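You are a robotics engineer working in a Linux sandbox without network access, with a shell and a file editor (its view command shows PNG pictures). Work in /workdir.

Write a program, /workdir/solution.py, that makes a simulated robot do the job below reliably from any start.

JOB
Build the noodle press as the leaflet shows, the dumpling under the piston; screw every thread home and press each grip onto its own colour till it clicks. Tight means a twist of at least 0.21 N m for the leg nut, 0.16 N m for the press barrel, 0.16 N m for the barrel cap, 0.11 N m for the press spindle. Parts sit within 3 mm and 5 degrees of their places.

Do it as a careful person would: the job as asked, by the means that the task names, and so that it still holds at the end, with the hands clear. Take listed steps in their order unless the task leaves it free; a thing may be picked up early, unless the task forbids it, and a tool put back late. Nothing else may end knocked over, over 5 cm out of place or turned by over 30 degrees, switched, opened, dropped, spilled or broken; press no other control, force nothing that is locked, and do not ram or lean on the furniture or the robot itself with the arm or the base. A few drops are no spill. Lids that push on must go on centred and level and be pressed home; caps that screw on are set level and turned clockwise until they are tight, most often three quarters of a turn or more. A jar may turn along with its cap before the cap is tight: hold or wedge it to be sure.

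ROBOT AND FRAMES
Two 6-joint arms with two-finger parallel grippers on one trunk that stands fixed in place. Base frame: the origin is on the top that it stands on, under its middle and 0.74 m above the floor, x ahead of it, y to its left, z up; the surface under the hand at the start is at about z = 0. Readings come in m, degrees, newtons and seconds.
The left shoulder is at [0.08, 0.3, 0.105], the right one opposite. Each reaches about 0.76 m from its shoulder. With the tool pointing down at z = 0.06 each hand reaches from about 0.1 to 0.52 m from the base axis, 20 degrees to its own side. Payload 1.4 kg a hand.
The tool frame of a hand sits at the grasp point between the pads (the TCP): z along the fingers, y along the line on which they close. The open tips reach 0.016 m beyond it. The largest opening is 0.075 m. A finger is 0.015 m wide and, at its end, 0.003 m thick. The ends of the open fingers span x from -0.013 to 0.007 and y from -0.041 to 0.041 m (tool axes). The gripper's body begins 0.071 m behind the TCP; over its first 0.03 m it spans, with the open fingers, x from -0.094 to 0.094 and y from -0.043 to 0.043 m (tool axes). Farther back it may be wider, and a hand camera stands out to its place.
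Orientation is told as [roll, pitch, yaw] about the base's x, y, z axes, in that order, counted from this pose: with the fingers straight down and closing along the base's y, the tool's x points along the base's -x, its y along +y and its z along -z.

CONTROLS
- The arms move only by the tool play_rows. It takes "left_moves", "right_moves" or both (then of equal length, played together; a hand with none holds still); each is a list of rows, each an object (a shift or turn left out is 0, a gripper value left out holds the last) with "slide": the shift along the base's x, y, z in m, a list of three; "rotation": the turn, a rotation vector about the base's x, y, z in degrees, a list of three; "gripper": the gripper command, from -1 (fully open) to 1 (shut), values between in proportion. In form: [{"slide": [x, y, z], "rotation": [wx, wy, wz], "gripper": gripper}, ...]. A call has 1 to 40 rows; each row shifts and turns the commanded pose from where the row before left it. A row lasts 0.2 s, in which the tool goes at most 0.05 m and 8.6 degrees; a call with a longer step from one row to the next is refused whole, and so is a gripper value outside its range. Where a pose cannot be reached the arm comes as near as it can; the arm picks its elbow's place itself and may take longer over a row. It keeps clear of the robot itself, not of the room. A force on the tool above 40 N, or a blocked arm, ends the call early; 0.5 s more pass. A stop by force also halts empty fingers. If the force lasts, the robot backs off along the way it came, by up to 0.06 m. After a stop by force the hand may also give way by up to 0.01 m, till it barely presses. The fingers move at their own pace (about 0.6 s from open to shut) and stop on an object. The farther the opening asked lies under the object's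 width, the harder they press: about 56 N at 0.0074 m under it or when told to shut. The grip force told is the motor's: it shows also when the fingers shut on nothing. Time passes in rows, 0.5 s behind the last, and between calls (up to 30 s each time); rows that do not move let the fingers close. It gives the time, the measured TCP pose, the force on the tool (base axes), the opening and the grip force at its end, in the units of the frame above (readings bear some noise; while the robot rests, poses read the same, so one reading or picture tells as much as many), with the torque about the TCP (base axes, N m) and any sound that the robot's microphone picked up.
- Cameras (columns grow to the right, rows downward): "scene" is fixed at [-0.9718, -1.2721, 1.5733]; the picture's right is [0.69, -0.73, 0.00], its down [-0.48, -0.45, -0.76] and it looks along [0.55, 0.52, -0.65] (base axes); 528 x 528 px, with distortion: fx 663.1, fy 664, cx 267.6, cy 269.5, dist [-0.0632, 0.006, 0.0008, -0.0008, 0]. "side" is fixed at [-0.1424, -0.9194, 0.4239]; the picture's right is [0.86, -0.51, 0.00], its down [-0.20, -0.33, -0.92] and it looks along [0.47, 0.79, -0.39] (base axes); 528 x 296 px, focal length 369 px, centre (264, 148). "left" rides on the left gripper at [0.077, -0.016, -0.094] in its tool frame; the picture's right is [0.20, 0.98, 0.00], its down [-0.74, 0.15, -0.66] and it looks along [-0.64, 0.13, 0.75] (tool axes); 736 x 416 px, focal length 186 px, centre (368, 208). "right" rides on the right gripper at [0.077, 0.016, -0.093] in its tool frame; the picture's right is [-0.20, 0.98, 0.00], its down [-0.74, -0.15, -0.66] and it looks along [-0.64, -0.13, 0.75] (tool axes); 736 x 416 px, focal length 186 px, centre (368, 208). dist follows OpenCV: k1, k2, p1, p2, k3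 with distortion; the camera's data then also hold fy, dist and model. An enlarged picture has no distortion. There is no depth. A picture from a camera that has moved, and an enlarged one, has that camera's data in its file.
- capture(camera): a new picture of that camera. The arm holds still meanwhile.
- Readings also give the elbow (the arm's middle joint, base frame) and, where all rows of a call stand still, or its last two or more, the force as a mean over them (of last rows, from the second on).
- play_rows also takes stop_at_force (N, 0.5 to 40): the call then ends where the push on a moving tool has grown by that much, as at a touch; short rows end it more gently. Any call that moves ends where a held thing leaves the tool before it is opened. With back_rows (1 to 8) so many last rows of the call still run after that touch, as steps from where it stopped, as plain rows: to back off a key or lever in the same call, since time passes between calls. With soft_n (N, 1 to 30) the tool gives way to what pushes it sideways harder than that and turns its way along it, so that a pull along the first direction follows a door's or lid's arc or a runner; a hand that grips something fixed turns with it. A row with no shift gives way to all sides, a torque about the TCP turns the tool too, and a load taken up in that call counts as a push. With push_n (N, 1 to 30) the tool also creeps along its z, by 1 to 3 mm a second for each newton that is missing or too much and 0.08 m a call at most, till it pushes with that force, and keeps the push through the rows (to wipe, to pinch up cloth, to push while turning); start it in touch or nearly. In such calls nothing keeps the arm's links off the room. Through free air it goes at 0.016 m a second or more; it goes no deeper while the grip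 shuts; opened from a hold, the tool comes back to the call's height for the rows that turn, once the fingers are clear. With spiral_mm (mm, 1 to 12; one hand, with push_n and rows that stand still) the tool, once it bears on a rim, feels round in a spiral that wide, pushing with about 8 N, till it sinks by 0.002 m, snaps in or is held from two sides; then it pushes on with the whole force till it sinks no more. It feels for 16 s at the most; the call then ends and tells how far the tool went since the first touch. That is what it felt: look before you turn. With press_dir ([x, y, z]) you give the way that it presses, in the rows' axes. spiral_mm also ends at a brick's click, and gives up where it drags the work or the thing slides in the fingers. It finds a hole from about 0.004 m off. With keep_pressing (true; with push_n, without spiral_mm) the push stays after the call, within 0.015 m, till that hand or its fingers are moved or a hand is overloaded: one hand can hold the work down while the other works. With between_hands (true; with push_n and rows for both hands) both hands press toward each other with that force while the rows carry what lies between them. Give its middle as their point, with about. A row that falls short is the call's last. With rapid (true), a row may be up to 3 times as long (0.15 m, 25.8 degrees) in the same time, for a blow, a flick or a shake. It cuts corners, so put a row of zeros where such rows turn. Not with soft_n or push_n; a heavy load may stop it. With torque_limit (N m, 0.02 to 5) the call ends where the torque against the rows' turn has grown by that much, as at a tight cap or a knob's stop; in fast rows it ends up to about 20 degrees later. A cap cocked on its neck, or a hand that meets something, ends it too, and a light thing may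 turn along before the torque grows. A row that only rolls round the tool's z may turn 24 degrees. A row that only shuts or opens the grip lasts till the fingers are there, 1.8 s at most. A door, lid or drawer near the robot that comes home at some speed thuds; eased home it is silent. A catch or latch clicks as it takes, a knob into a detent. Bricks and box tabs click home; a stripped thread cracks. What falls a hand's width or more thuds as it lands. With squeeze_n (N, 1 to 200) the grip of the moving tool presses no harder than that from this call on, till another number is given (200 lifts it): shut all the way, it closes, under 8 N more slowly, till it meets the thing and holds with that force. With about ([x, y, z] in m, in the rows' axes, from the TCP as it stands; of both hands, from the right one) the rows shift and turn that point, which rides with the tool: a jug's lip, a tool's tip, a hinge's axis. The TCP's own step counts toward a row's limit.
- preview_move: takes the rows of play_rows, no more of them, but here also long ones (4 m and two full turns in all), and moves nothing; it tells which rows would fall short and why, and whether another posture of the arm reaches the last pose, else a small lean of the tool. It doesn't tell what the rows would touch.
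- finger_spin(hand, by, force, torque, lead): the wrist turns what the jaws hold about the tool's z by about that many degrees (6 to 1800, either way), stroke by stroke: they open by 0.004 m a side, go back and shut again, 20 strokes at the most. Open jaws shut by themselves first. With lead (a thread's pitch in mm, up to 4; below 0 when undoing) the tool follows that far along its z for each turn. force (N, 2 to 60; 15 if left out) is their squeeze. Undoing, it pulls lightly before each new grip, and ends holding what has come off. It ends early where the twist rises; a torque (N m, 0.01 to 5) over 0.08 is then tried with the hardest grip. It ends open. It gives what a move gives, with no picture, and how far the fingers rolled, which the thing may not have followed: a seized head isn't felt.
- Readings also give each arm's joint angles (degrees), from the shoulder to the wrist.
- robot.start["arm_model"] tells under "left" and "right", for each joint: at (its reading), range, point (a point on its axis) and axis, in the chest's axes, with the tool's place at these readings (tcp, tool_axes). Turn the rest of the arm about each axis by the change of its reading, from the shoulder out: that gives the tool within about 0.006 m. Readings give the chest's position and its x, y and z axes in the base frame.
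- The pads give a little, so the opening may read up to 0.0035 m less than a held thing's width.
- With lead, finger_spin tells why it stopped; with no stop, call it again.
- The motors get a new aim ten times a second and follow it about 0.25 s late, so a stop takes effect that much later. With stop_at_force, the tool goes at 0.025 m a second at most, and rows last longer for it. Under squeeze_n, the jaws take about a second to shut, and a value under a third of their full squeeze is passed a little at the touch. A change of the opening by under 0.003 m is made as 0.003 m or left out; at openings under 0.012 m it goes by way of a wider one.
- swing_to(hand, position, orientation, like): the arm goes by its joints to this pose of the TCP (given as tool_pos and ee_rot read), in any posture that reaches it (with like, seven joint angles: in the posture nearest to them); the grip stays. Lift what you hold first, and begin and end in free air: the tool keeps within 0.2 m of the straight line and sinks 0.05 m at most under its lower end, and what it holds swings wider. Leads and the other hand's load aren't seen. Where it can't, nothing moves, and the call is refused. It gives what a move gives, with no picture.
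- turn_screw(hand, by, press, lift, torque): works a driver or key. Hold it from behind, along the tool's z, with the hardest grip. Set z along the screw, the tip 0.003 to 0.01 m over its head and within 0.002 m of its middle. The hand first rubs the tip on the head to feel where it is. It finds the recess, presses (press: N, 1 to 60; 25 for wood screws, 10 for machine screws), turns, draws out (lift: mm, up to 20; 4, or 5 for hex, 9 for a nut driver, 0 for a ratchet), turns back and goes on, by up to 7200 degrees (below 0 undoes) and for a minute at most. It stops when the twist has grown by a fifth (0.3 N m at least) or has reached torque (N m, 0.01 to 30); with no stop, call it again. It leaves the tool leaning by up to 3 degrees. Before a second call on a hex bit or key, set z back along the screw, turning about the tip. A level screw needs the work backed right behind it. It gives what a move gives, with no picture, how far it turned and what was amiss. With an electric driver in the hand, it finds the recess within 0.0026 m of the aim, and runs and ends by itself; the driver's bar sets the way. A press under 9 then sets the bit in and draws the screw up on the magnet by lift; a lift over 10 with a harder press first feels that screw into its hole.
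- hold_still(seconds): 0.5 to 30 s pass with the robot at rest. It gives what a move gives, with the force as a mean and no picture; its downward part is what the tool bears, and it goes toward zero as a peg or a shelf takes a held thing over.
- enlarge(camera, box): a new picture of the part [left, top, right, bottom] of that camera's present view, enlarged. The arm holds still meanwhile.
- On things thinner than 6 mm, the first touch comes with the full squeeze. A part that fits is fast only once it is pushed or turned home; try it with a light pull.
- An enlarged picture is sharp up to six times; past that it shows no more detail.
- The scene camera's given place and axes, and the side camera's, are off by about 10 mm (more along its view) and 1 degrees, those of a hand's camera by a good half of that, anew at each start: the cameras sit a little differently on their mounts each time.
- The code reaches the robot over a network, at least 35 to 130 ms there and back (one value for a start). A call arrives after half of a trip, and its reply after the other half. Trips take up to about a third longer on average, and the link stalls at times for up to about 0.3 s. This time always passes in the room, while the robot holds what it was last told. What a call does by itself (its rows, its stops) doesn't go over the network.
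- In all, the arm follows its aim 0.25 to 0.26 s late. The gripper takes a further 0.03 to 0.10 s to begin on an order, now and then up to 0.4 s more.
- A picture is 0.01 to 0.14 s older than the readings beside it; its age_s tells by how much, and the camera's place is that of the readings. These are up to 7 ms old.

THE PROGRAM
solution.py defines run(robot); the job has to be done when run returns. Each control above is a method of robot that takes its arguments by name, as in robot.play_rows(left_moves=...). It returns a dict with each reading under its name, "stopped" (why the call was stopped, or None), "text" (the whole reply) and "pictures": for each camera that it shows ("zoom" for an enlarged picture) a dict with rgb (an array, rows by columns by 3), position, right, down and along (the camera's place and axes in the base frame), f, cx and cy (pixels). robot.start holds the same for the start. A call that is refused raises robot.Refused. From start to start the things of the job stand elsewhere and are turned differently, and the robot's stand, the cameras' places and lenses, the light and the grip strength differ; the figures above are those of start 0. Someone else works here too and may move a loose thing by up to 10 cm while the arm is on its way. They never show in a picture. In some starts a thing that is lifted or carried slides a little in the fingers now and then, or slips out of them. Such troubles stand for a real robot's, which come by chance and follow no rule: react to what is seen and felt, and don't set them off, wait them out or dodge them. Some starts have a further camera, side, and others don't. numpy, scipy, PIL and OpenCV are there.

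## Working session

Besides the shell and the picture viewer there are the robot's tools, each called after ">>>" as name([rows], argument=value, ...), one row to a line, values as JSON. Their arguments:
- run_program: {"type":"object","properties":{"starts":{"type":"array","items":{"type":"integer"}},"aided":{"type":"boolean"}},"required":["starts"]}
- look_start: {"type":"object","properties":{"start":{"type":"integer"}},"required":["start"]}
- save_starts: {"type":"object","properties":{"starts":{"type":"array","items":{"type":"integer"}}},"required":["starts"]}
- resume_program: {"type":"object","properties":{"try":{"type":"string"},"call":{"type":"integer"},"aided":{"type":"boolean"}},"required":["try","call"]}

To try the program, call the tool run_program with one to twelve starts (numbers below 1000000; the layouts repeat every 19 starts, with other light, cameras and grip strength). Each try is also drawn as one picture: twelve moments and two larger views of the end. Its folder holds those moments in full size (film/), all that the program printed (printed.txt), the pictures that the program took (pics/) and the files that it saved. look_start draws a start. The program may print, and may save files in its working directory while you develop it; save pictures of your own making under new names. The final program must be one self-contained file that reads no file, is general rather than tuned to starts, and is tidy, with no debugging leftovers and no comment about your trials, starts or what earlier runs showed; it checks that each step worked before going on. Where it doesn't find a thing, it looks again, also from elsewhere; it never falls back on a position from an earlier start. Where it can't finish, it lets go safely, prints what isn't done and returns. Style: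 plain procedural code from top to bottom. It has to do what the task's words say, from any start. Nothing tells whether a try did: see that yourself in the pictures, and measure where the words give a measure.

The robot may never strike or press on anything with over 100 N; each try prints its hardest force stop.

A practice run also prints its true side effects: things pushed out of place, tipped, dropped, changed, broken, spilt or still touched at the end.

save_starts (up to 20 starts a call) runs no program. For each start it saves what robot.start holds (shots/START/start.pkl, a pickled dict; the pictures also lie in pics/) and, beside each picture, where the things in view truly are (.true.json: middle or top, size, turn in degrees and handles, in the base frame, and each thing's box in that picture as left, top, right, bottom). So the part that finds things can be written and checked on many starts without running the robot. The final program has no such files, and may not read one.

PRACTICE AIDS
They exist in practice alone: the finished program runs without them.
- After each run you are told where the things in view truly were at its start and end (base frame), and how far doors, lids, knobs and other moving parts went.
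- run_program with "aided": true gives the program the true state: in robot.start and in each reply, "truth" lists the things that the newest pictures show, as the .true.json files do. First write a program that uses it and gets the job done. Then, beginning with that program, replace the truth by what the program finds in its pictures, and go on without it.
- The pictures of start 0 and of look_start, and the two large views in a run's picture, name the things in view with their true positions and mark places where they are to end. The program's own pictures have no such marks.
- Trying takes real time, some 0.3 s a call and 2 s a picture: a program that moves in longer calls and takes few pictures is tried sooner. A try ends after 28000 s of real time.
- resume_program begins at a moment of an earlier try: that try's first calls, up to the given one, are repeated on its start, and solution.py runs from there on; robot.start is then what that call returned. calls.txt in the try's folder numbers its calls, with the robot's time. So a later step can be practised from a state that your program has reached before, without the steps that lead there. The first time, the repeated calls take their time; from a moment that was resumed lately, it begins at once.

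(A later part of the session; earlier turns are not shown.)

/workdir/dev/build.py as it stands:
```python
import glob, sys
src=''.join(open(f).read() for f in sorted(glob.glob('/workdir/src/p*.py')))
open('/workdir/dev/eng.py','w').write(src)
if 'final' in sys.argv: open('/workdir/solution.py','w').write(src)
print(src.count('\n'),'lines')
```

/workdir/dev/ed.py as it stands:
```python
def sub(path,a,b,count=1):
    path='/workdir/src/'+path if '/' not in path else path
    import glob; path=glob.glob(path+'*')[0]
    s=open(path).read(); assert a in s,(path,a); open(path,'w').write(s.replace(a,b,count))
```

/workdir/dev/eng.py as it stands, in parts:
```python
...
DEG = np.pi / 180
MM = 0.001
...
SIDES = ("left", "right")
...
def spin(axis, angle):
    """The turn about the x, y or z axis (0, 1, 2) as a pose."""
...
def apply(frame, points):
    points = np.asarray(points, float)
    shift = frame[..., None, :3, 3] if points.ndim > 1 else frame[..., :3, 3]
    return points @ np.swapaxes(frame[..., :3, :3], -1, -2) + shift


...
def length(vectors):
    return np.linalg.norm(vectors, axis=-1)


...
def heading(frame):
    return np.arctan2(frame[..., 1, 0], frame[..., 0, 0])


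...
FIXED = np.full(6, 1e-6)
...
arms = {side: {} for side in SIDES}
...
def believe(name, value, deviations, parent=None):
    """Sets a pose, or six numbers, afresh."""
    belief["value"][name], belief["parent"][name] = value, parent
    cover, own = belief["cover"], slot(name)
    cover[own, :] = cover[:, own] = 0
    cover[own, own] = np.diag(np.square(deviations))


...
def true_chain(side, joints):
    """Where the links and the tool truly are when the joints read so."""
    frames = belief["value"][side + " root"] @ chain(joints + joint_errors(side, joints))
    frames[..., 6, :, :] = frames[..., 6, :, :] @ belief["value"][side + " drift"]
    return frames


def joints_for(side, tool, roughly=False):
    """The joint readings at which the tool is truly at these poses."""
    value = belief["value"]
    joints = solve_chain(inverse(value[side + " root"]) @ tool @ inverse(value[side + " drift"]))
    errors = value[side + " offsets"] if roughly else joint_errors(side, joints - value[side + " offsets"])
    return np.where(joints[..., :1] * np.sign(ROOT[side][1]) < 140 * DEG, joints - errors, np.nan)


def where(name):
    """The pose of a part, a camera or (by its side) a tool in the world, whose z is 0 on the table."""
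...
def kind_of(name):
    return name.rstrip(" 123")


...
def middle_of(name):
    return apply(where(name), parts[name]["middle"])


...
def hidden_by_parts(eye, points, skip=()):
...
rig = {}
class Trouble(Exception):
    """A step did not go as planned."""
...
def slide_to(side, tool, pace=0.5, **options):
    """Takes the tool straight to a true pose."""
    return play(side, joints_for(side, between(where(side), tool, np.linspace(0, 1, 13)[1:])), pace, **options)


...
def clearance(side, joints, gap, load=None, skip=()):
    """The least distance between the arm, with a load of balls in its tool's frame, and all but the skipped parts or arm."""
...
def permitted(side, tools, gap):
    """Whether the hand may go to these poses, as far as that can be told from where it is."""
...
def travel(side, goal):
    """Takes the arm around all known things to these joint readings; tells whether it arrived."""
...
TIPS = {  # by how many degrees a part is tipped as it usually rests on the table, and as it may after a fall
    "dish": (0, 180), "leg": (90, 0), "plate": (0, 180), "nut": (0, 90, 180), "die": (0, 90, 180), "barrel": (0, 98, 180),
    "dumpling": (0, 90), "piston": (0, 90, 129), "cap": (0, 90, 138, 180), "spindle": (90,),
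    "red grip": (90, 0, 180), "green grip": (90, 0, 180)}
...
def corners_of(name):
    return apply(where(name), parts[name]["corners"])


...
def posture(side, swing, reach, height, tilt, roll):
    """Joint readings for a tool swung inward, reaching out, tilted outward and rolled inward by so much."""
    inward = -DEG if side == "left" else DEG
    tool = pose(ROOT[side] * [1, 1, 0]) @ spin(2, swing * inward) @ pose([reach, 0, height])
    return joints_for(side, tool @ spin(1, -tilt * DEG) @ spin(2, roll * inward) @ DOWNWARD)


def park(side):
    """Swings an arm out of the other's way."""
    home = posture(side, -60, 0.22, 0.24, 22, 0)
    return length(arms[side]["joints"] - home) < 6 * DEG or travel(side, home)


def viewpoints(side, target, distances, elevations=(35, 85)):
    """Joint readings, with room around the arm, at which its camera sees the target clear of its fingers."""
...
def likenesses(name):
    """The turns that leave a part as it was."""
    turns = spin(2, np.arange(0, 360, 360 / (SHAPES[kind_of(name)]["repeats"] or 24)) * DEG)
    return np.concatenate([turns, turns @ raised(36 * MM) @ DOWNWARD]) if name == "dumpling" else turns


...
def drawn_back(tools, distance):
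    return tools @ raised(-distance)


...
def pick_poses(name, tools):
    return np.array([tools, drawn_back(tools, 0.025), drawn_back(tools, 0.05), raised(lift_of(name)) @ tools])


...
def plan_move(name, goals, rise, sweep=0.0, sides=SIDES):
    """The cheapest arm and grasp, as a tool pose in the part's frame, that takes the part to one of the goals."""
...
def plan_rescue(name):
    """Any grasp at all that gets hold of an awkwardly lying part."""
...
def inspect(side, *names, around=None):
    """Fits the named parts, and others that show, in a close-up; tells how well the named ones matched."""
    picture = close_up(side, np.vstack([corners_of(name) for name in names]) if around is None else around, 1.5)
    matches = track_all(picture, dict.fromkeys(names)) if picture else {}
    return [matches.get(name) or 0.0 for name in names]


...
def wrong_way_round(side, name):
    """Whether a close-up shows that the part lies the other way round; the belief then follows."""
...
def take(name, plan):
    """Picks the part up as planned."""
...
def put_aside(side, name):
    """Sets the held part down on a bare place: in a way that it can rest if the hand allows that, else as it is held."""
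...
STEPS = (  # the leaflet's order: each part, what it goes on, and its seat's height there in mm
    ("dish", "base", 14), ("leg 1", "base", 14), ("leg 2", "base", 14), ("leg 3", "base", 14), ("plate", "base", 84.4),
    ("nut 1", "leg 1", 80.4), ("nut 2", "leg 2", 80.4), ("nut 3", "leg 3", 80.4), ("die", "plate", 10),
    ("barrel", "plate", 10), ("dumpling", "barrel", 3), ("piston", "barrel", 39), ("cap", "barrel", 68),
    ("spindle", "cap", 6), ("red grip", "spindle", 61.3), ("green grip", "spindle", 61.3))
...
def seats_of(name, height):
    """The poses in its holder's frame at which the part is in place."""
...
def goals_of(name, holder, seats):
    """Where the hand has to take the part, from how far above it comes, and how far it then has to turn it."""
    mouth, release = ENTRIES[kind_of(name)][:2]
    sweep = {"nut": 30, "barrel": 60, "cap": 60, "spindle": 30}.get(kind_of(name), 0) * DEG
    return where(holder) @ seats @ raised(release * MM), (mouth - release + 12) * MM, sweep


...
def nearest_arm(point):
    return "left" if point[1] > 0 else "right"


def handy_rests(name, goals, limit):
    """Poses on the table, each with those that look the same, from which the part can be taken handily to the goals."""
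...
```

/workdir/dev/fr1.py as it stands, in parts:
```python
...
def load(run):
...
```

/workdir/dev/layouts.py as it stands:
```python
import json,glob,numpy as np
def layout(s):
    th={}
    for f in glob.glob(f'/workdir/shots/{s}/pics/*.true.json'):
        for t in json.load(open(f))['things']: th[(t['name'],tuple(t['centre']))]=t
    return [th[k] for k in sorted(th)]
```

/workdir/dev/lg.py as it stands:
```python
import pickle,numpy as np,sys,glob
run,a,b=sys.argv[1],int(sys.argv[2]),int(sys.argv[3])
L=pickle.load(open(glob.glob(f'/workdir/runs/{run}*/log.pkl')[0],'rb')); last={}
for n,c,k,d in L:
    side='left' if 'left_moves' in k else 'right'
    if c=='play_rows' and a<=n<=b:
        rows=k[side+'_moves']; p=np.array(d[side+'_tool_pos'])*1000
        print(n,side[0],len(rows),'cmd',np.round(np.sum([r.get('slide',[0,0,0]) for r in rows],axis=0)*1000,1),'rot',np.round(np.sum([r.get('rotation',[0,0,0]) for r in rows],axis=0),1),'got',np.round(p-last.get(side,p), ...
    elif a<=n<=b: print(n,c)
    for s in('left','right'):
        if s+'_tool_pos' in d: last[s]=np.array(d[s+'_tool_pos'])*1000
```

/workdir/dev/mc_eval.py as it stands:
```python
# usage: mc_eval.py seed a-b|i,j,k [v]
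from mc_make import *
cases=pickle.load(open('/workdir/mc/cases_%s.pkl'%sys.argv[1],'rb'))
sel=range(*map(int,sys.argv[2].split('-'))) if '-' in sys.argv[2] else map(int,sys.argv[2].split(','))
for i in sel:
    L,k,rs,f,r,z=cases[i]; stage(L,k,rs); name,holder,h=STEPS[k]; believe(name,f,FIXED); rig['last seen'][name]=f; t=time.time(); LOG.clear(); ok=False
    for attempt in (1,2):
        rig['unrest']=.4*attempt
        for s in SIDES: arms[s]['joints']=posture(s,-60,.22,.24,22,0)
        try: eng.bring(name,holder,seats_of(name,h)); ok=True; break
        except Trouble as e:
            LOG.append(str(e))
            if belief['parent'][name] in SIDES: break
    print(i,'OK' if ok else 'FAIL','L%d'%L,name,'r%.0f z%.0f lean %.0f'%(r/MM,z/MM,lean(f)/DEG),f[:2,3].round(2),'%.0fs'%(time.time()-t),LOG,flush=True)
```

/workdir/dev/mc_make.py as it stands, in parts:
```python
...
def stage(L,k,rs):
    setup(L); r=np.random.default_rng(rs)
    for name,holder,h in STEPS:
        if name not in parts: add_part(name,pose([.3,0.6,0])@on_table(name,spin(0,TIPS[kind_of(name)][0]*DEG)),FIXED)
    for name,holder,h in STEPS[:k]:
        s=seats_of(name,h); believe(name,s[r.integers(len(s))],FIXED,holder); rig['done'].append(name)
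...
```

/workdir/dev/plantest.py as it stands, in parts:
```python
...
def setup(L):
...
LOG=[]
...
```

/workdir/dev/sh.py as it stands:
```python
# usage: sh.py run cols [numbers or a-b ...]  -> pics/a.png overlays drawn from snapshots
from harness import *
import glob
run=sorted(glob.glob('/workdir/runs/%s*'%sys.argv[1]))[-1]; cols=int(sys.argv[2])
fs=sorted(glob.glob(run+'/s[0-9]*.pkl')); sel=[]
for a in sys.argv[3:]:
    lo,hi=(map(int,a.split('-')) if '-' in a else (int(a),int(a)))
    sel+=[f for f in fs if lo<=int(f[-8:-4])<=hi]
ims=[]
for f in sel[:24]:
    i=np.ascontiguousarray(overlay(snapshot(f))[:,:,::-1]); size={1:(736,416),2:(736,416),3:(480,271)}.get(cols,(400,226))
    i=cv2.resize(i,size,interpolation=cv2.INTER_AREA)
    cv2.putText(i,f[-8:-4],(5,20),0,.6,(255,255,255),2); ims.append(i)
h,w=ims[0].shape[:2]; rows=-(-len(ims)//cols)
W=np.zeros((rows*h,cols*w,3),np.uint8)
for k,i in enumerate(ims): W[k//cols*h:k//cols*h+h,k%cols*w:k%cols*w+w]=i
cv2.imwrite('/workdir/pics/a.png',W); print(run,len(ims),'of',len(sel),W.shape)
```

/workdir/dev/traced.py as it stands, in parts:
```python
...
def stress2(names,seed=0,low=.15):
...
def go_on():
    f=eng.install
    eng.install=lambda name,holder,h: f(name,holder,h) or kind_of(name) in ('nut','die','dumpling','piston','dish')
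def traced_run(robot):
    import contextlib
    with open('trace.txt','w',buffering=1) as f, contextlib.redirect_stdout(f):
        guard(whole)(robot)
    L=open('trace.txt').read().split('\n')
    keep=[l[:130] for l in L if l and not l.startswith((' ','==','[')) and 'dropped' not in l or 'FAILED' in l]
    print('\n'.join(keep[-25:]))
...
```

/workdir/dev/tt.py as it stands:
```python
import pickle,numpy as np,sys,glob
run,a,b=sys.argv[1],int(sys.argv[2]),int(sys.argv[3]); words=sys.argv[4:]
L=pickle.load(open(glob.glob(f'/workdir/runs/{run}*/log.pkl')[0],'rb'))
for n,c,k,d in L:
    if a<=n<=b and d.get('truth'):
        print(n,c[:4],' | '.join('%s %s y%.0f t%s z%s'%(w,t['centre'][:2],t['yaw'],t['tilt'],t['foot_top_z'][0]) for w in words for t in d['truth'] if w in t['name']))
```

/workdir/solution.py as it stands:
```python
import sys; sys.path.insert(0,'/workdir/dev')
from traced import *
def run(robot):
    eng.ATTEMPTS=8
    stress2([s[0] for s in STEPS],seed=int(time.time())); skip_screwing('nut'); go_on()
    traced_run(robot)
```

```bash
cd /workdir && grep -E "^\[(87[0-9]|88[0-6]|9[12-5].)\]" runs/075*/matches.txt | cut -c1-170; python dev/lg.py 075 874 879 1| cut -c1-200; python dev/lg.py 075 932 952 1 | cut -c1-230; tail -5 runs/075*/trace.txt | cut -c1-200; python dev/sh.py 075 3 876-878 934-947
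```

```text
[870] plate 0.94 barrel 0.27 base 0.89 dish 1.00 leg 2 1.00 leg 1 0.82 nut 2 0.95 nut 1 0.92 dumpling 0.78 leaflet 1.00
[872] plate 0.74 base 0.85 leg 3 0.94 dish 0.82 leg 2 0.98 spindle 0.97 die 0.72 cap 0.87 nut 3 0.91 nut 2 0.96 dumpling 0.81 leaflet 1.00 rack 0.76
[874] plate 0.79 base 0.86 leg 3 0.93 dish 0.74 leg 2 0.98 spindle 0.97 die 0.71 nut 3 0.97 nut 2 0.93 nut 1 0.91 dumpling 0.84 leaflet 1.00 rack 0.86
[877] plate 0.89 base 0.84 dish 0.78 leg 2 0.82 die 0.68 piston 0.25 cap 0.84 nut 2 0.96 nut 3 0.92 green grip 0.83 nut 1 0.95 red grip 0.88 leaflet 0.99
[882] plate 0.98 barrel 0.21 base 0.86 dish 1.00 leg 3 0.91 nut 3 0.97 leaflet 1.00 rack 0.85
[885] plate 0.85 base 0.88 leg 2 0.90 dish 0.89 die 0.76 piston 0.17 nut 2 0.91 cap 0.87 nut 3 0.97 nut 1 0.85 green grip 0.82 red grip 0.91 leaflet 0.99
[911] plate 0.88 base 0.90 dish 0.92 die 0.94 spindle 0.92 cap 0.91 nut 2 0.91 nut 1 0.94 leaflet 1.00 rack 0.83
[916] plate 0.91 barrel 0.26 base 0.93 dish 0.94 leg 2 0.86 nut 2 0.92 leaflet 1.00 rack 0.80
[919] plate 0.83 base 0.79 spindle 0.89 leg 3 0.89 dish 0.78 leg 1 0.98 die 0.79 nut 3 0.92 nut 1 0.91 nut 2 0.97 red grip 0.89 leaflet 1.00 rack 0.90
[923] barrel 0.68 base 0.73 dish 0.94
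[938] base 0.73 barrel 0.84 dish 0.61 leg 2 0.96 cap 0.80 green grip 0.97 leaflet 1.00 rack 0.85
[940] barrel 0.68 base 0.87 piston 0.90
[946] barrel 0.78 base 0.55 piston 0.89
874 capture
875 preview_move
876 l 16 cmd [-25.2   5.9  -2.2] rot [ 63.6  14.2 -86.2] got [-28.2   8.7  -1.9] F [-0.5, 1.6, -0.8] gap 0.0119  {} [ 55 -19   0 110  82 130 -26]
877 capture
878 enlarge
879 enlarge
932 preview_move
933 preview_move
934 l 1 cmd [0 0 0] rot [0 0 0] got [-0.3 -0.8 -0.5] F [0.3, 1.5, 1.5] gap 0.0686  {'squeeze_n': 200} [ 26 -30   0 123  80  93 -48]
935 preview_move
936 l 8 cmd [ 18.6 -39.   17.9] rot [-11.2  -4.2  42.6] got [ 17.2 -37.8  18. ] F [-1.2, 0.3, -2.2] gap 0.0686  {} [ 25 -24   0 115  76  92  -6]
937 l 8 cmd [-78.6  12.6 -58.3] rot [25.8 20.3 30.8] got [-76.8   8.4 -57.6] F [0.0, 1.2, -0.3] gap 0.0686  {} [ 35 -11   0 127  86 100  38]
938 capture
939 enlarge
940 enlarge
941 enlarge
942 preview_move
943 l 2 cmd [ 7.  -2.3 -1.9] rot [-0.8 -1.2 -1.1] got [ 3.7 -0.4 -1.8] F [-2.5, 0.8, -0.6] gap 0.0686  {} [ 35 -10   0 126  85 101  37]
944 l 2 cmd [-5.4  1.4  2.8] rot [0.3 0.9 0.9] got [-0.8  0.1  0.9] F [-0.8, -0.5, -0.7] gap 0.0686  {} [ 35 -10   0 126  86 101  37]
945 l 5 cmd [ -4.7  16.4 -48.9] rot [-0.4 -0.8 -0.9] got [-12.5  17.1 -40.5] F [10.3, -6.0, 33.1] gap 0.068  {} [ 31 -11   0 137  76 101  33]
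946 enlarge
947 l 4 cmd [ -4.3   3.4 -11.5] rot [ 0.9 -0.1  0.8] got [-2.4  0.   0.3] F [8.0, -1.3, 26.1] gap 0.068 stopped in row 3 (left hand): the force on the tool passed its limit at 61 N (the readings are from after the stop); the comma
948 l 1 cmd [0 0 0] rot [0 0 0] got [-0.4  1.8  4.1] F [4.9, -1.5, 16.5] gap 0.0745  {'squeeze_n': 200} [ 32 -12   0 137  78 101  33]
949 l 4 cmd [  4.8 -10.3  37.3] rot [ 0.8  2.6 -0.9] got [  8.1 -10.9  31. ] F [-0.7, 0.7, -0.9] gap 0.0751  {} [ 33 -10   0 128  85 100  33]
950 l 5 cmd [ 19.8 -14.2  16.2] rot [-5.3 -1.6 -6.5] got [ 20.4 -15.9  16.1] F [-1.6, 1.7, -0.7] gap 0.0751  {} [ 34  -9   0 122  86  99  28]
951 preview_move
952 l 11 cmd [ 23.2 245.4 126.8] rot [  1.1 -31.2  60.6] got [ 21.6 244.1 128.3] F [-0.2, -1.2, -2.0] gap 0.0751  {} [-54 -15   0  90  84  94  -1]
barrel: the hand met something
[947 t1081] FAILED barrel [([0.139, 0.268], -78.0, 97, -0.022)]
== [947] barrel  sim 1081 real 1116 (waiting 932)
Not done: barrel, dumpling, piston, cap, spindle, red grip, green grip
== [952] end  sim 1088 real 1121 (waiting 936)
/workdir/runs/075_start7 4 of 4 (542, 1440, 3)
```

View /workdir/pics/a.png

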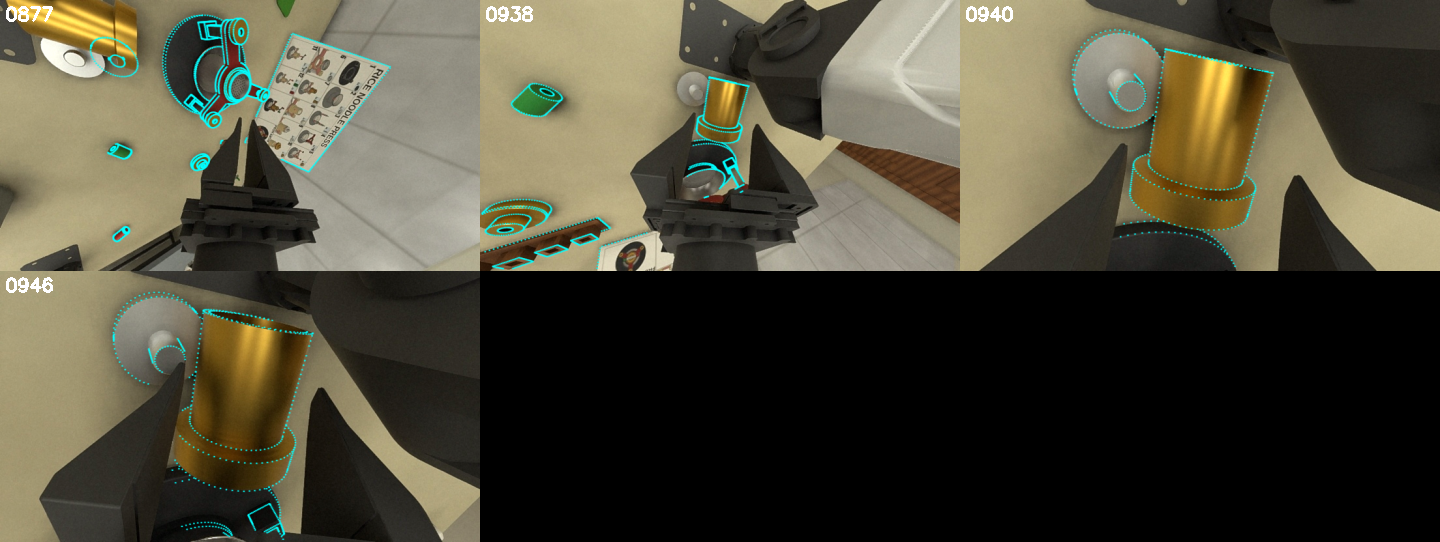

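```bash
cd /workdir && grep -i "touched\|side effect" runs/075*/printed.txt | head; sed -n 100,135p src/p2_shapes.py | cut -c1-200; python dev/tt.py 075 864 952 "press barrel" "press piston" | awk 'NR%8==1' | cut -c1-150
```

```text
    "plate": shape(
        "red", 3,
        turned([(20.7, 0), (39, 0), (39, 10), (31.3, 10), (31.3, 17), (27.6, 17), (27.6, 10), (20.7, 10), (20.7, 0)], (4, 5)),
        *three_times(
            block(23.5, 13, 0, 10, (56.5, 0)), turned([(13, 0), (13, 10), (5, 10), (5, 0), (13, 0)], (2,), at=(80, 0)),
            {"edges": [one for z in (0, 10) for one in (
                arc(13, z, (80, 0), (-90, 90)), arc(39, z, span=(23, 97)),
                line((38, 13, z), (80, 13, z)), line((38, -13, z), (80, -13, z)))]})),
    "nut": shape(
        "brass", 0, turned([(4.2, 0), (8, 0), (8, 4), (13.8, 4), (13.8, 13.7), (4.2, 14), (4.2, 0)], range(6), (1, 3))),
    "die": shape("pale", 0, turned([(0, 0), (27, 0), (27, 15), (24.5, 15), (24.5, 3), (0, 3)], (1, 2, 3), (1,))),
    "barrel": shape("brass", 0, turned(
        [(31.5, 0), (35.6, 0), (35.6, 17.1), (27.5, 19.1), (27.5, 78), (24.7, 78), (24.7, 15), (31.5, 15), (31.5, 0)],
        (1, 2, 3, 4, 5), (1, 3))),
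    "dumpling": shape("pale", 0, turned(
        [(0, 0), (15.8, 0), (20.2, 6), (21, 18), (20.2, 30), (15.8, 36), (0, 36)], (1, 2, 3, 4, 5), (1, 2, 3, 4))),
    "piston": shape(
        "pale", 0, turned([(0, 0), (24, 0), (24, 10), (8, 10), (8, 29), (7, 30), (0, 30)], (1, 2, 5), (1, 3))),
    "cap": shape("brass", 0, turned(
        [(28, 0), (30.7, 0.3), (30.7, 10.4), (30.7, 12.6), (29.8, 13.5), (15.5, 13.5), (15.5, 26.3), (15, 26.8), (6.2, 26.8),
         (6.2, 10), (28, 10), (28, 0)], (1, 2, 3, 5, 6, 8), (1, 5))),
    "spindle": shape(
        "pale", 1, rounded_block(52, 7.9, 52.1, 60.9, 2), turned([(0, 0), (4.8, 0), (5.8, 1.5), (5.8, 52)], (1,), (2,)),
        *[turned([(7.4, 61.3), (3.87, 61.3), (3.87, 78.1), (3, 79), (0, 79)], (0, 3), (1,), (x, 0)) for x in PIN_X.values()]),
    "red grip": grip_shape("red"),
    "green grip": grip_shape("green"),
    "rack": shape(
        "brown", 2, block(30, 105, 0, 6, shown="top"), *[block(15.5, 15.5, 6, 28, (0, y), "top") for y in RACK_SLOTS]),
    "leaflet": shape(
        "pale", 1, solid([(x, y, z) for y in (-213, 213) for x, z in ((0, 0), (157, 266), (190, 0))]),
        {"edges": ring_of([(0, -213, 3), (0, 213, 3), (157, 213, 266), (157, -213, 266)])}),
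    "pole": shape("dark", 0, turned([(47, 0), (47, 90), (22, 110), (22, 380), (80, 420), (80, 600)])),
    "mount": shape("dark", 2, block(39, 103, 0, 10)),
}
PAD = np.array([0, 0, 9 * MM])
FINGER = faces_of(np.array(
864 enla press barrel [0.532, 0.633] y-92 t2 z0.015 | press piston [0.161, 0.238] y-66 t0 z0.0
872 capt press barrel [0.139, 0.268] y-79 t96 z-0.021 | press piston [0.125, 0.226] y-7 t0 z0.0
880 prev press barrel [0.139, 0.268] y-78 t96 z-0.021 | press piston [0.125, 0.226] y-7 t0 z0.0
888 prev press barrel [0.139, 0.268] y-78 t96 z-0.021 | press piston [0.125, 0.226] y-7 t0 z0.0
896 play press barrel [0.139, 0.268] y-78 t96 z-0.021 | press piston [0.125, 0.226] y-7 t0 z0.0
904 play press barrel [0.139, 0.268] y-78 t96 z-0.021 | press piston [0.125, 0.225] y-7 t0 z0.0
912 enla press barrel [0.139, 0.268] y-78 t96 z-0.021 | press piston [0.125, 0.225] y-7 t0 z0.0
920 enla press barrel [0.139, 0.268] y-78 t97 z-0.021 | press piston [0.125, 0.225] y-7 t0 z0.0
928 prev press barrel [0.139, 0.268] y-78 t97 z-0.022 | press piston [0.125, 0.225] y-7 t0 z0.0
936 play press barrel [0.139, 0.268] y-78 t97 z-0.022 | press piston [0.125, 0.225] y-7 t0 z0.0
944 play press barrel [0.139, 0.268] y-78 t97 z-0.022 | press piston [0.125, 0.225] y-7 t0 z0.0
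952 play press barrel [0.139, 0.269] y-78 t97 z-0.022 | press piston [0.121, 0.225] y-7 t0 z0.0
```

```bash
cd /workdir && python - <<'E'
import pickle,glob,numpy as np
for f in sorted(glob.glob('runs/06[5-9]*/log.pkl')+glob.glob('runs/07*/log.pkl')):
    L=pickle.load(open(f,'rb')); F=[(round(np.linalg.norm(d[('left' if 'left_moves' in k else 'right')+'_wrist_force'])),n) for n,c,k,d in L if c=='play_rows']
    print(f[5:8],len(F),np.percentile([a for a,b in F],[50,90,99]),sorted(F)[::-1][:9])
E
```

```text
065 1027 [ 2.  5. 14.] [(24, 1466), (24, 1161), (16, 1453), (16, 1452), (16, 1160), (15, 1395), (15, 1276), (15, 1213), (14, 1385)]
066 988 [ 3.    5.   15.26] [(34, 267), (34, 266), (27, 265), (26, 1136), (25, 264), (21, 1135), (20, 1134), (20, 263), (20, 262)]
067 321 [2. 4. 6.] [(9, 177), (8, 145), (7, 47), (6, 402), (6, 366), (6, 258), (6, 225), (6, 105), (5, 558)]
068 243 [ 3.  5. 22.] [(28, 257), (27, 258), (22, 260), (22, 259), (22, 256), (17, 254), (15, 255), (13, 191), (12, 193)]
069 823 [2. 6. 9.] [(11, 659), (10, 875), (10, 644), (10, 618), (10, 163), (9, 711), (9, 710), (9, 709), (9, 708)]
073 94 [ 3.5   6.   21.14] [(23, 129), (21, 151), (18, 159), (16, 182), (15, 137), (13, 174), (13, 144), (11, 167), (6, 181)]
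074 301 [ 2.  5. 19.] [(24, 300), (20, 279), (20, 278), (19, 280), (18, 302), (17, 303), (16, 281), (15, 283), (10, 480)]
075 547 [ 2.    4.   10.54] [(35, 945), (27, 947), (17, 948), (13, 332), (12, 718), (11, 838), (10, 849), (10, 333), (9, 847)]
```

```bash
cd /workdir && PYTHONPATH=dev python - <<'E'
from ed import sub
sub('p7','''def look_from_elsewhere(side, name):
    """Takes the camera to a fresh view of the part, and tells how well it matches there."""
    park(OTHER[side])
    points = apply(where(name), np.vstack(parts[name]["edges"])[::3, :3])
    steep = (68, 90) if belief["parent"][name] == "barrel" and name != "cap" else (25, 85)
    further = max(rig["floor"] - middle_of(name)[2], 0)
    choices = np.vstack([viewpoints(side, middle_of(name), (0.11 + further, 0.22 + further), steep) for _ in range(2)])
    if not len(choices):
        return 0.0
    choices = choices[np.argsort(length(choices - arms[side]["joints"]))[:50]]
    eyes = (true_chain(side, choices)[:, 6] @ belief["value"][side + " camera"])[:, :3, 3]
    shown = np.array([np.mean(~hidden_by_parts(eye, points)) for eye in eyes])
    for index in np.argsort(-shown / (1 + 0.15 * length(choices - arms[side]["joints"])))[:3]:
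        if travel(side, choices[index]):
            return inspect(side, belief["parent"][name] or name, name, around=corners_of(name))[1]
    return 0.0
''','''def fresh_view(first, name):
    """Takes the first arm's camera, or else the other's, to a fresh view of the part; tells which, if any."""
    points = apply(where(name), np.vstack(parts[name]["edges"])[::3, :3])
    steep = (68, 90) if belief["parent"][name] == "barrel" and name != "cap" else (25, 85)
    nearest = 0.11 + max(rig["floor"] - middle_of(name)[2], 0)
    for side, farthest in ((first, nearest + 0.11), (first, nearest + 0.2), (OTHER[first], nearest + 0.2)):
        park(OTHER[side])
        choices = np.vstack([viewpoints(side, middle_of(name), (nearest, farthest), steep) for _ in range(2)])
        choices = choices[np.argsort(length(choices - arms[side]["joints"]))[:50]]
        eyes = (true_chain(side, choices)[:, 6] @ belief["value"][side + " camera"])[:, :3, 3]
        shown = np.array([np.mean(~hidden_by_parts(eye, points)) for eye in eyes])
        for index in np.argsort(-shown / (1 + 0.15 * length(choices - arms[side]["joints"])))[:3]:
            if travel(side, choices[index]):
                return side
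    return None


def look_from_elsewhere(side, name):
    """Tells how well the part matches in a fresh view."""
    side = fresh_view(side, name)
    return inspect(side, belief["parent"][name] or name, name, around=corners_of(name))[1] if side else 0.0
''')
sub('pa','''    side = nearest_arm(middle_of(name))
    match = look_from_elsewhere(side, name)
    if (inspect(side, name)[0] if wrong_way_round(side, name) else match) < SEEN + 0.1:
        del parts[name]
        raise Trouble("what was taken for it is something else")
''','''    side = fresh_view(nearest_arm(middle_of(name)), name)
    match = inspect(side, name)[0] if side else 1.0
    if (inspect(side, name)[0] if side and wrong_way_round(side, name) else match) < SEEN + 0.1:
        del parts[name]
        raise Trouble("what was taken for it is something else")
''')
sub('p7','''    if not permitted(side, pick_poses(name, where(name) @ grasp)[2::-1], plan["gap"]):
        raise Trouble("the hand would come too near the robot's body")
''','''    path = pick_poses(name, where(name) @ grasp)[2::-1]
    if clearance(side, joints_for(side, path), plan["gap"], skip=[name]).min() < -1.5 * MM:
        raise Trouble("something is in the hand's way")
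    if not permitted(side, path, plan["gap"]):
        raise Trouble("the hand would come too near the robot's body")
''')
sub('p7','''    if slide_to(side, drawn_back(where(name) @ grasp, 0.008), 0.4):
''','''    if slide_to(side, drawn_back(where(name) @ grasp, 0.008), 0.4) or length(arms[side]["force"]) > 18:
''')
E
cd dev && python - <<'E'
from plantest import *
setup(0)
c=np.zeros((0,6)); print(true_chain('left',c).shape, (true_chain('left',c)[:,6]@belief['value']['left camera']).shape, np.argsort(-np.array([])/(1+length(c-arms['left']['joints']))))
print(viewpoints('left',np.array([3.,0,0]),(.1,.2)).shape)
E
cat mc_make.py | head -60
```

```text
(0, 7, 4, 4) (0, 4, 4) []
(0, 6)
# usage: mc_make.py seed count  -> /workdir/mc/cases_SEED.pkl  (layout, step index, seats so far, resting pose, where)
from plantest import *
def surface(model,step=.003):
    pts=[]
    for x,y,r0,z0,r1,z1 in model['skins']:
        for s in np.linspace(0,1,2+int(np.hypot(r1-r0,z1-z0)/step/1.5)):
            r=r0+s*(r1-r0); a=np.linspace(0,2*np.pi,3+int(2*np.pi*r/step),endpoint=False)
            pts.append(np.c_[x+r*np.cos(a),y+r*np.sin(a),np.full(len(a),z0+s*(z1-z0))])
    if model['solids']:
        pts.append(np.vstack(model['edges'])[:,:3]); c=model['corners']
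        for faces in model['solids']:
            cs=c[np.abs((c@faces[:,:3].T+faces[:,3]).max(axis=1))<1e-4]
            for a in cs:
                for b in cs:
                    if length(a-b)>.03 and (np.abs(a-b)>.005).sum()==1: pts.append(np.linspace(a,b,int(length(a-b)/step)))
    p=np.vstack(pts); _,i=np.unique((p/.002).round(),axis=0,return_index=True); return p[i]
def stage(L,k,rs):
    setup(L); r=np.random.default_rng(rs)
    for name,holder,h in STEPS:
        if name not in parts: add_part(name,pose([.3,0.6,0])@on_table(name,spin(0,TIPS[kind_of(name)][0]*DEG)),FIXED)
    for name,holder,h in STEPS[:k]:
        s=seats_of(name,h); believe(name,s[r.integers(len(s))],FIXED,holder); rig['done'].append(name)
def fall(name,p,R):
    pts=surface(parts[name]); mid=pts.mean(axis=0); pts=pts-mid
    obs=[(m,inverse(where(o)),middle_of(o)) for o,m in parts.items() if o!=name]
    rad=length(pts).max()
    def free(p,R):
        w=pts@R.T+p
        if w[:,2].min()<0: return False
        for m,inv,c in obs:
            if length(c-p)<m['radius']+rad:
                n=length(w-c)<m['radius']+.002
                if n.any() and distance_to(m,apply(inv,w[n])).min()<.0007: return False
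        return True
    if not free(p,R): return None
    idle=0
    while idle<250:
        s=rng.choice([.25,.6,1.]); d=rng.normal(size=6)*s*np.r_[.0007,.0007,.0005,[.0009/rad]*3]
        if idle==0: d=np.r_[0,0,-.0012,0,0,0]
        d[2]=-abs(d[2])
        if -d[2]<.2*length(d[:2]) and rng.random()<.8: d[:2]*=.3
        if free(p+d[:3],turn(d[3:])@R):
            p=p+d[:3]; R=turn(d[3:])@R; idle=0 if d[2]<-.00004 else idle+1
        else: idle+=1
    return pose(p-R@mid,R)
if __name__=='__main__':
  seed=int(sys.argv[1]); rng=np.random.default_rng(seed); out=[]; os.makedirs('/workdir/mc',exist_ok=True)
  for i in range(int(sys.argv[2])):
    L=rng.integers(19); k=i%len(STEPS); name,holder,h=STEPS[k]; rs=rng.integers(1e6); stage(L,k,rs)
    s=seats_of(name,h); goal=(where(holder)@s[rng.integers(len(s))])[:3,3]; home=where(name)[:3,3]
    for _ in range(20):
        p=home+(goal-home)*rng.uniform(.25,1.0)+rng.normal(size=3)*.025; p[2]=goal[2]+.06
        tip=rng.choice(TIPS[kind_of(name)]) if rng.random()<.5 and name not in('dish','plate') else (90 if 'grip' in name else 0)
        R=(spin(2,rng.uniform(0,7))@spin(0,(tip+rng.normal()*8)*DEG))[:3,:3]
        f=fall(name,p,R)
        if f is not None: break
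    m=apply(inverse(where('base'))@f,parts[name]['middle']); r=length(m[:2])
    out.append((L,k,rs,f,r,m[2])); print(L,name,'r%.0f z%.0f lean %.0f'%(r/MM,m[2]/MM,lean(f)/DEG),flush=True)
    pickle.dump(out,open('/workdir/mc/cases_%d.pkl'%seed,'wb'))
```

```bash
cd /workdir && PYTHONPATH=dev python - <<'E'
from ed import sub
sub('p7','''plan["gap"], skip=[name]).min() < -1.5 * MM:''','''plan["gap"], skip=[name]).min() < (-5 if "crooked" in plan else -1.5) * MM:''')
E
python dev/build.py; cd dev; cat > d77.py <<'E'
from mc_make import *
cases=pickle.load(open('/workdir/mc/cases_1.pkl','rb'))
for i in (77,253):
    L,k,rs,f,r,z=cases[i]; stage(L,k,rs); name,holder,h=STEPS[k]; seats=seats_of(name,h)
    print(i,L,name,where('base')[:3,3].round(3),f.round(2))
    believe(name,f,FIXED); rig['unrest']=.4
    rp=eng.plan_rescue(name); eng.take(name,rp); eng.put_aside(rp['side'],name); print(LOG, where(name).round(3))
    for s in SIDES: arms[s]['joints']=posture(s,-60,.22,.24,22,0)
    goals=goals_of(name,holder,seats); t=time.time(); p=plan_move(name,*goals); print('direct',p and p['cost'],time.time()-t)
    n=0
    for fr in handy_rests(name,goals,np.inf):
        p=plan_move(name,fr,.02); print('  rest',fr[0][:3,3].round(2),'head %.0f'%(heading(fr[0])/DEG),p and round(p['cost'],1)); n+=1
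        if n>6: break
    print('rests',n,time.time()-t)
E
python d77.py
```

```text
2605 lines
77 4 spindle [ 0.341 -0.137  0.   ] [[ 0.9  -0.07 -0.42  0.38]
 [ 0.42  0.29  0.86 -0.29]
 [ 0.06 -0.96  0.29  0.01]
 [ 0.    0.    0.    1.  ]]
['r c-2.3/-1.0 t16', 'down 73'] [[ 0.826  0.     0.563  0.098]
 [-0.563  0.     0.826 -0.593]
 [ 0.    -1.     0.     0.008]
 [ 0.     0.     0.     1.   ]]
direct None 0.23270606994628906
  rest [ 0.13 -0.54  0.01] head -60 None
  rest [ 0.22 -0.45  0.01] head 105 None
  rest [ 0.23 -0.46  0.01] head 15 None
  rest [ 0.23 -0.48  0.01] head 120 None
  rest [ 0.23 -0.38  0.01] head 15 None
  rest [ 0.06 -0.5   0.01] head 0 None
  rest [ 0.11 -0.52  0.01] head 60 None
rests 7 2.350674867630005
253 3 spindle [ 0.344 -0.236  0.   ] [[ 0.64 -0.32 -0.7   0.46]
 [ 0.62  0.75  0.23 -0.48]
 [ 0.45 -0.59  0.68  0.01]
 [ 0.    0.    0.    1.  ]]
['r c-2.3/-1.0 t16', 'down 73', 'r c0.5/-1.0 t13', 'down 47'] [[ 0.98   0.    -0.198  0.168]
 [ 0.198 -0.     0.98  -0.579]
 [ 0.    -1.    -0.     0.008]
 [ 0.     0.     0.     1.   ]]
direct None 0.19335246086120605
  rest [ 0.03 -0.53  0.01] head 45 None
  rest [ 0.16 -0.53  0.01] head 75 None
  rest [ 0.12 -0.55  0.01] head -105 None
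  rest [ 0.07 -0.58  0.01] head 120 None
  rest [ 0.2  -0.05  0.01] head -75 None
  rest [ 0.1  -0.51  0.01] head 75 None
  rest [ 0.1  -0.54  0.01] head 0 None
rests 7 2.7690558433532715
```

```bash
cd /workdir && PYTHONPATH=dev python - <<'E'
from ed import sub
sub('p6','"spindle": (90,),','"spindle": (90, -90),')
sub('p7','''    turns = spin(2, np.array([0, np.pi])) if name == "spindle" else likenesses(name)
    rests = spin(0, np.array(TIPS[kind_of(name)]) * DEG)[:, None] @ turns
''','''    rests = spin(0, np.array(TIPS[kind_of(name)]) * DEG)[:, None] @ likenesses(name)
''')
E
python dev/build.py; cd dev; python mc_eval.py 1 77,253; ls ../mc; python - <<'E'
import pickle
c=pickle.load(open('/workdir/mc/cases_1.pkl','rb')); print(len(c))
E
cat > ../dev/stress.py <<'E'
import sys; sys.path.insert(0,'/workdir/dev')
from traced import *
def run(robot):
    eng.ATTEMPTS=8
    stress2([s[0] for s in STEPS[9:]],seed=int(time.time())); go_on()
    traced_run(robot)
E
cp stress.py ../solution.py; (nice -n 19 python mc_eval.py 1 0-320 > /tmp/mc1.txt 2>&1 &)
```

```text
2604 lines
77 OK L4 spindle r119 z17 lean 73 [ 0.38 -0.29] 6s ['r c4.4/3.3 t24', 'down 90', 'r c2.1/1.3 t15']
253 OK L3 spindle r249 z37 lean 47 [ 0.46 -0.48] 11s ['r c0.3/-1.0 t37', 'down 90', 'r c2.9/2.3 t8', 'down 90', 'r c2.2/1.3 t15']
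cases_0.pkl
cases_1.pkl
320
```

>>> run_program(starts=[9], aided=true)

```text
start 9: the program ran to its end; ended at 2162 s after 2202 calls; force stops 0; side effects: np dough broken; picture: runs/076_start9/film.png
truly, at the start (base frame, m): press base middle [0.369, -0.254, 0.018], turned 98.0 degrees; noodle dish middle [0.158, 0.192, 0.014], turned 90.0 degrees; press leg middle [0.339, -0.416, 0.054], turned -72.0 degrees; press leg middle [0.354, -0.464, 0.054], turned -72.0 degrees; press leg middle [0.37, -0.511, 0.054], turned -72.0 degrees; press top plate middle [0.291, -0.018, 0.009], turned -67.0 degrees; noodle die middle [0.088, -0.537, 0.008], turned 22.0 degrees; rice dumpling middle [0.526, 0.063, 0.018], turned -63.0 degrees; press piston middle [0.178, -0.584, 0.015], turned -113.0 degrees; leg nut middle [0.421, -0.65, 0.007], turned -172.0 degrees; leg nut middle [0.133, -0.237, 0.007], turned -26.0 degrees; leg nut middle [0.214, -0.453, 0.007], turned -164.0 degrees; press barrel middle [0.412, 0.262, 0.039], turned 95.0 degrees; barrel cap middle [0.141, -0.387, 0.014], turned -96.0 degrees; press spindle middle [0.388, -0.568, 0.046], turned 18.0 degrees; red spindle grip middle [0.15, -0.676, 0.011], turned -155.0 degrees
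truly, at the end (base frame, m): press base middle [0.369, -0.254, 0.018], turned 98.0 degrees; noodle dish middle [0.173, 0.284, 0.014], turned 123.0 degrees; press leg middle [0.29, -0.265, 0.062], turned -82.0 degrees; press leg middle [0.418, -0.317, 0.062], turned -54.0 degrees; press leg middle [0.399, -0.179, 0.062], turned -22.0 degrees; press top plate middle [0.382, -0.27, 0.093], turned -142.0 degrees; noodle die middle [0.369, -0.254, 0.102], turned 106.0 degrees; rice dumpling middle [0.131, -0.097, 0.018], turned -41.0 degrees; press piston middle [0.37, -0.254, 0.114], turned 72.0 degrees; leg nut middle [0.314, -0.185, 0.021], turned 18.0 degrees; leg nut middle [0.133, -0.237, 0.007], turned -26.0 degrees; leg nut middle [0.418, -0.317, 0.101], turned -132.0 degrees; press barrel middle [0.369, -0.254, 0.133], turned -128.0 degrees; barrel cap middle [0.303, -0.309, 0.028], turned -140.0 degrees; press spindle middle [0.388, -0.569, 0.046], turned 18.0 degrees; red spindle grip middle [0.15, -0.676, 0.011], turned -155.0 degrees
dumpling: something is in the hand's way
dumpling: it does not show in the hand
dumpling: the fingers did not close on it
dumpling: it is no longer where it was
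dumpling: what was taken for it is something else
dumpling: what was taken for it is something else
dumpling: what was taken for it is something else
[1688 t1631] FAILED dumpling []
piston: it does not sit in its place
piston: it is no longer where it was
piston: it was not found
piston: what was taken for it is something else
piston: what was taken for it is something else
piston: what was taken for it is something else
piston: what was taken for it is something else
[2009 t2027] FAILED piston []
cap: the way to it is blocked
cap: the way to it is blocked
cap: the way to it is blocked
cap: what was taken for it is something else
cap: what was taken for it is something else
cap: what was taken for it is something else
cap: what was taken for it is something else
[2201 t2158] FAILED cap []
Not done: dish, nut 1, dumpling, piston, cap, spindle, red grip, green grip
```

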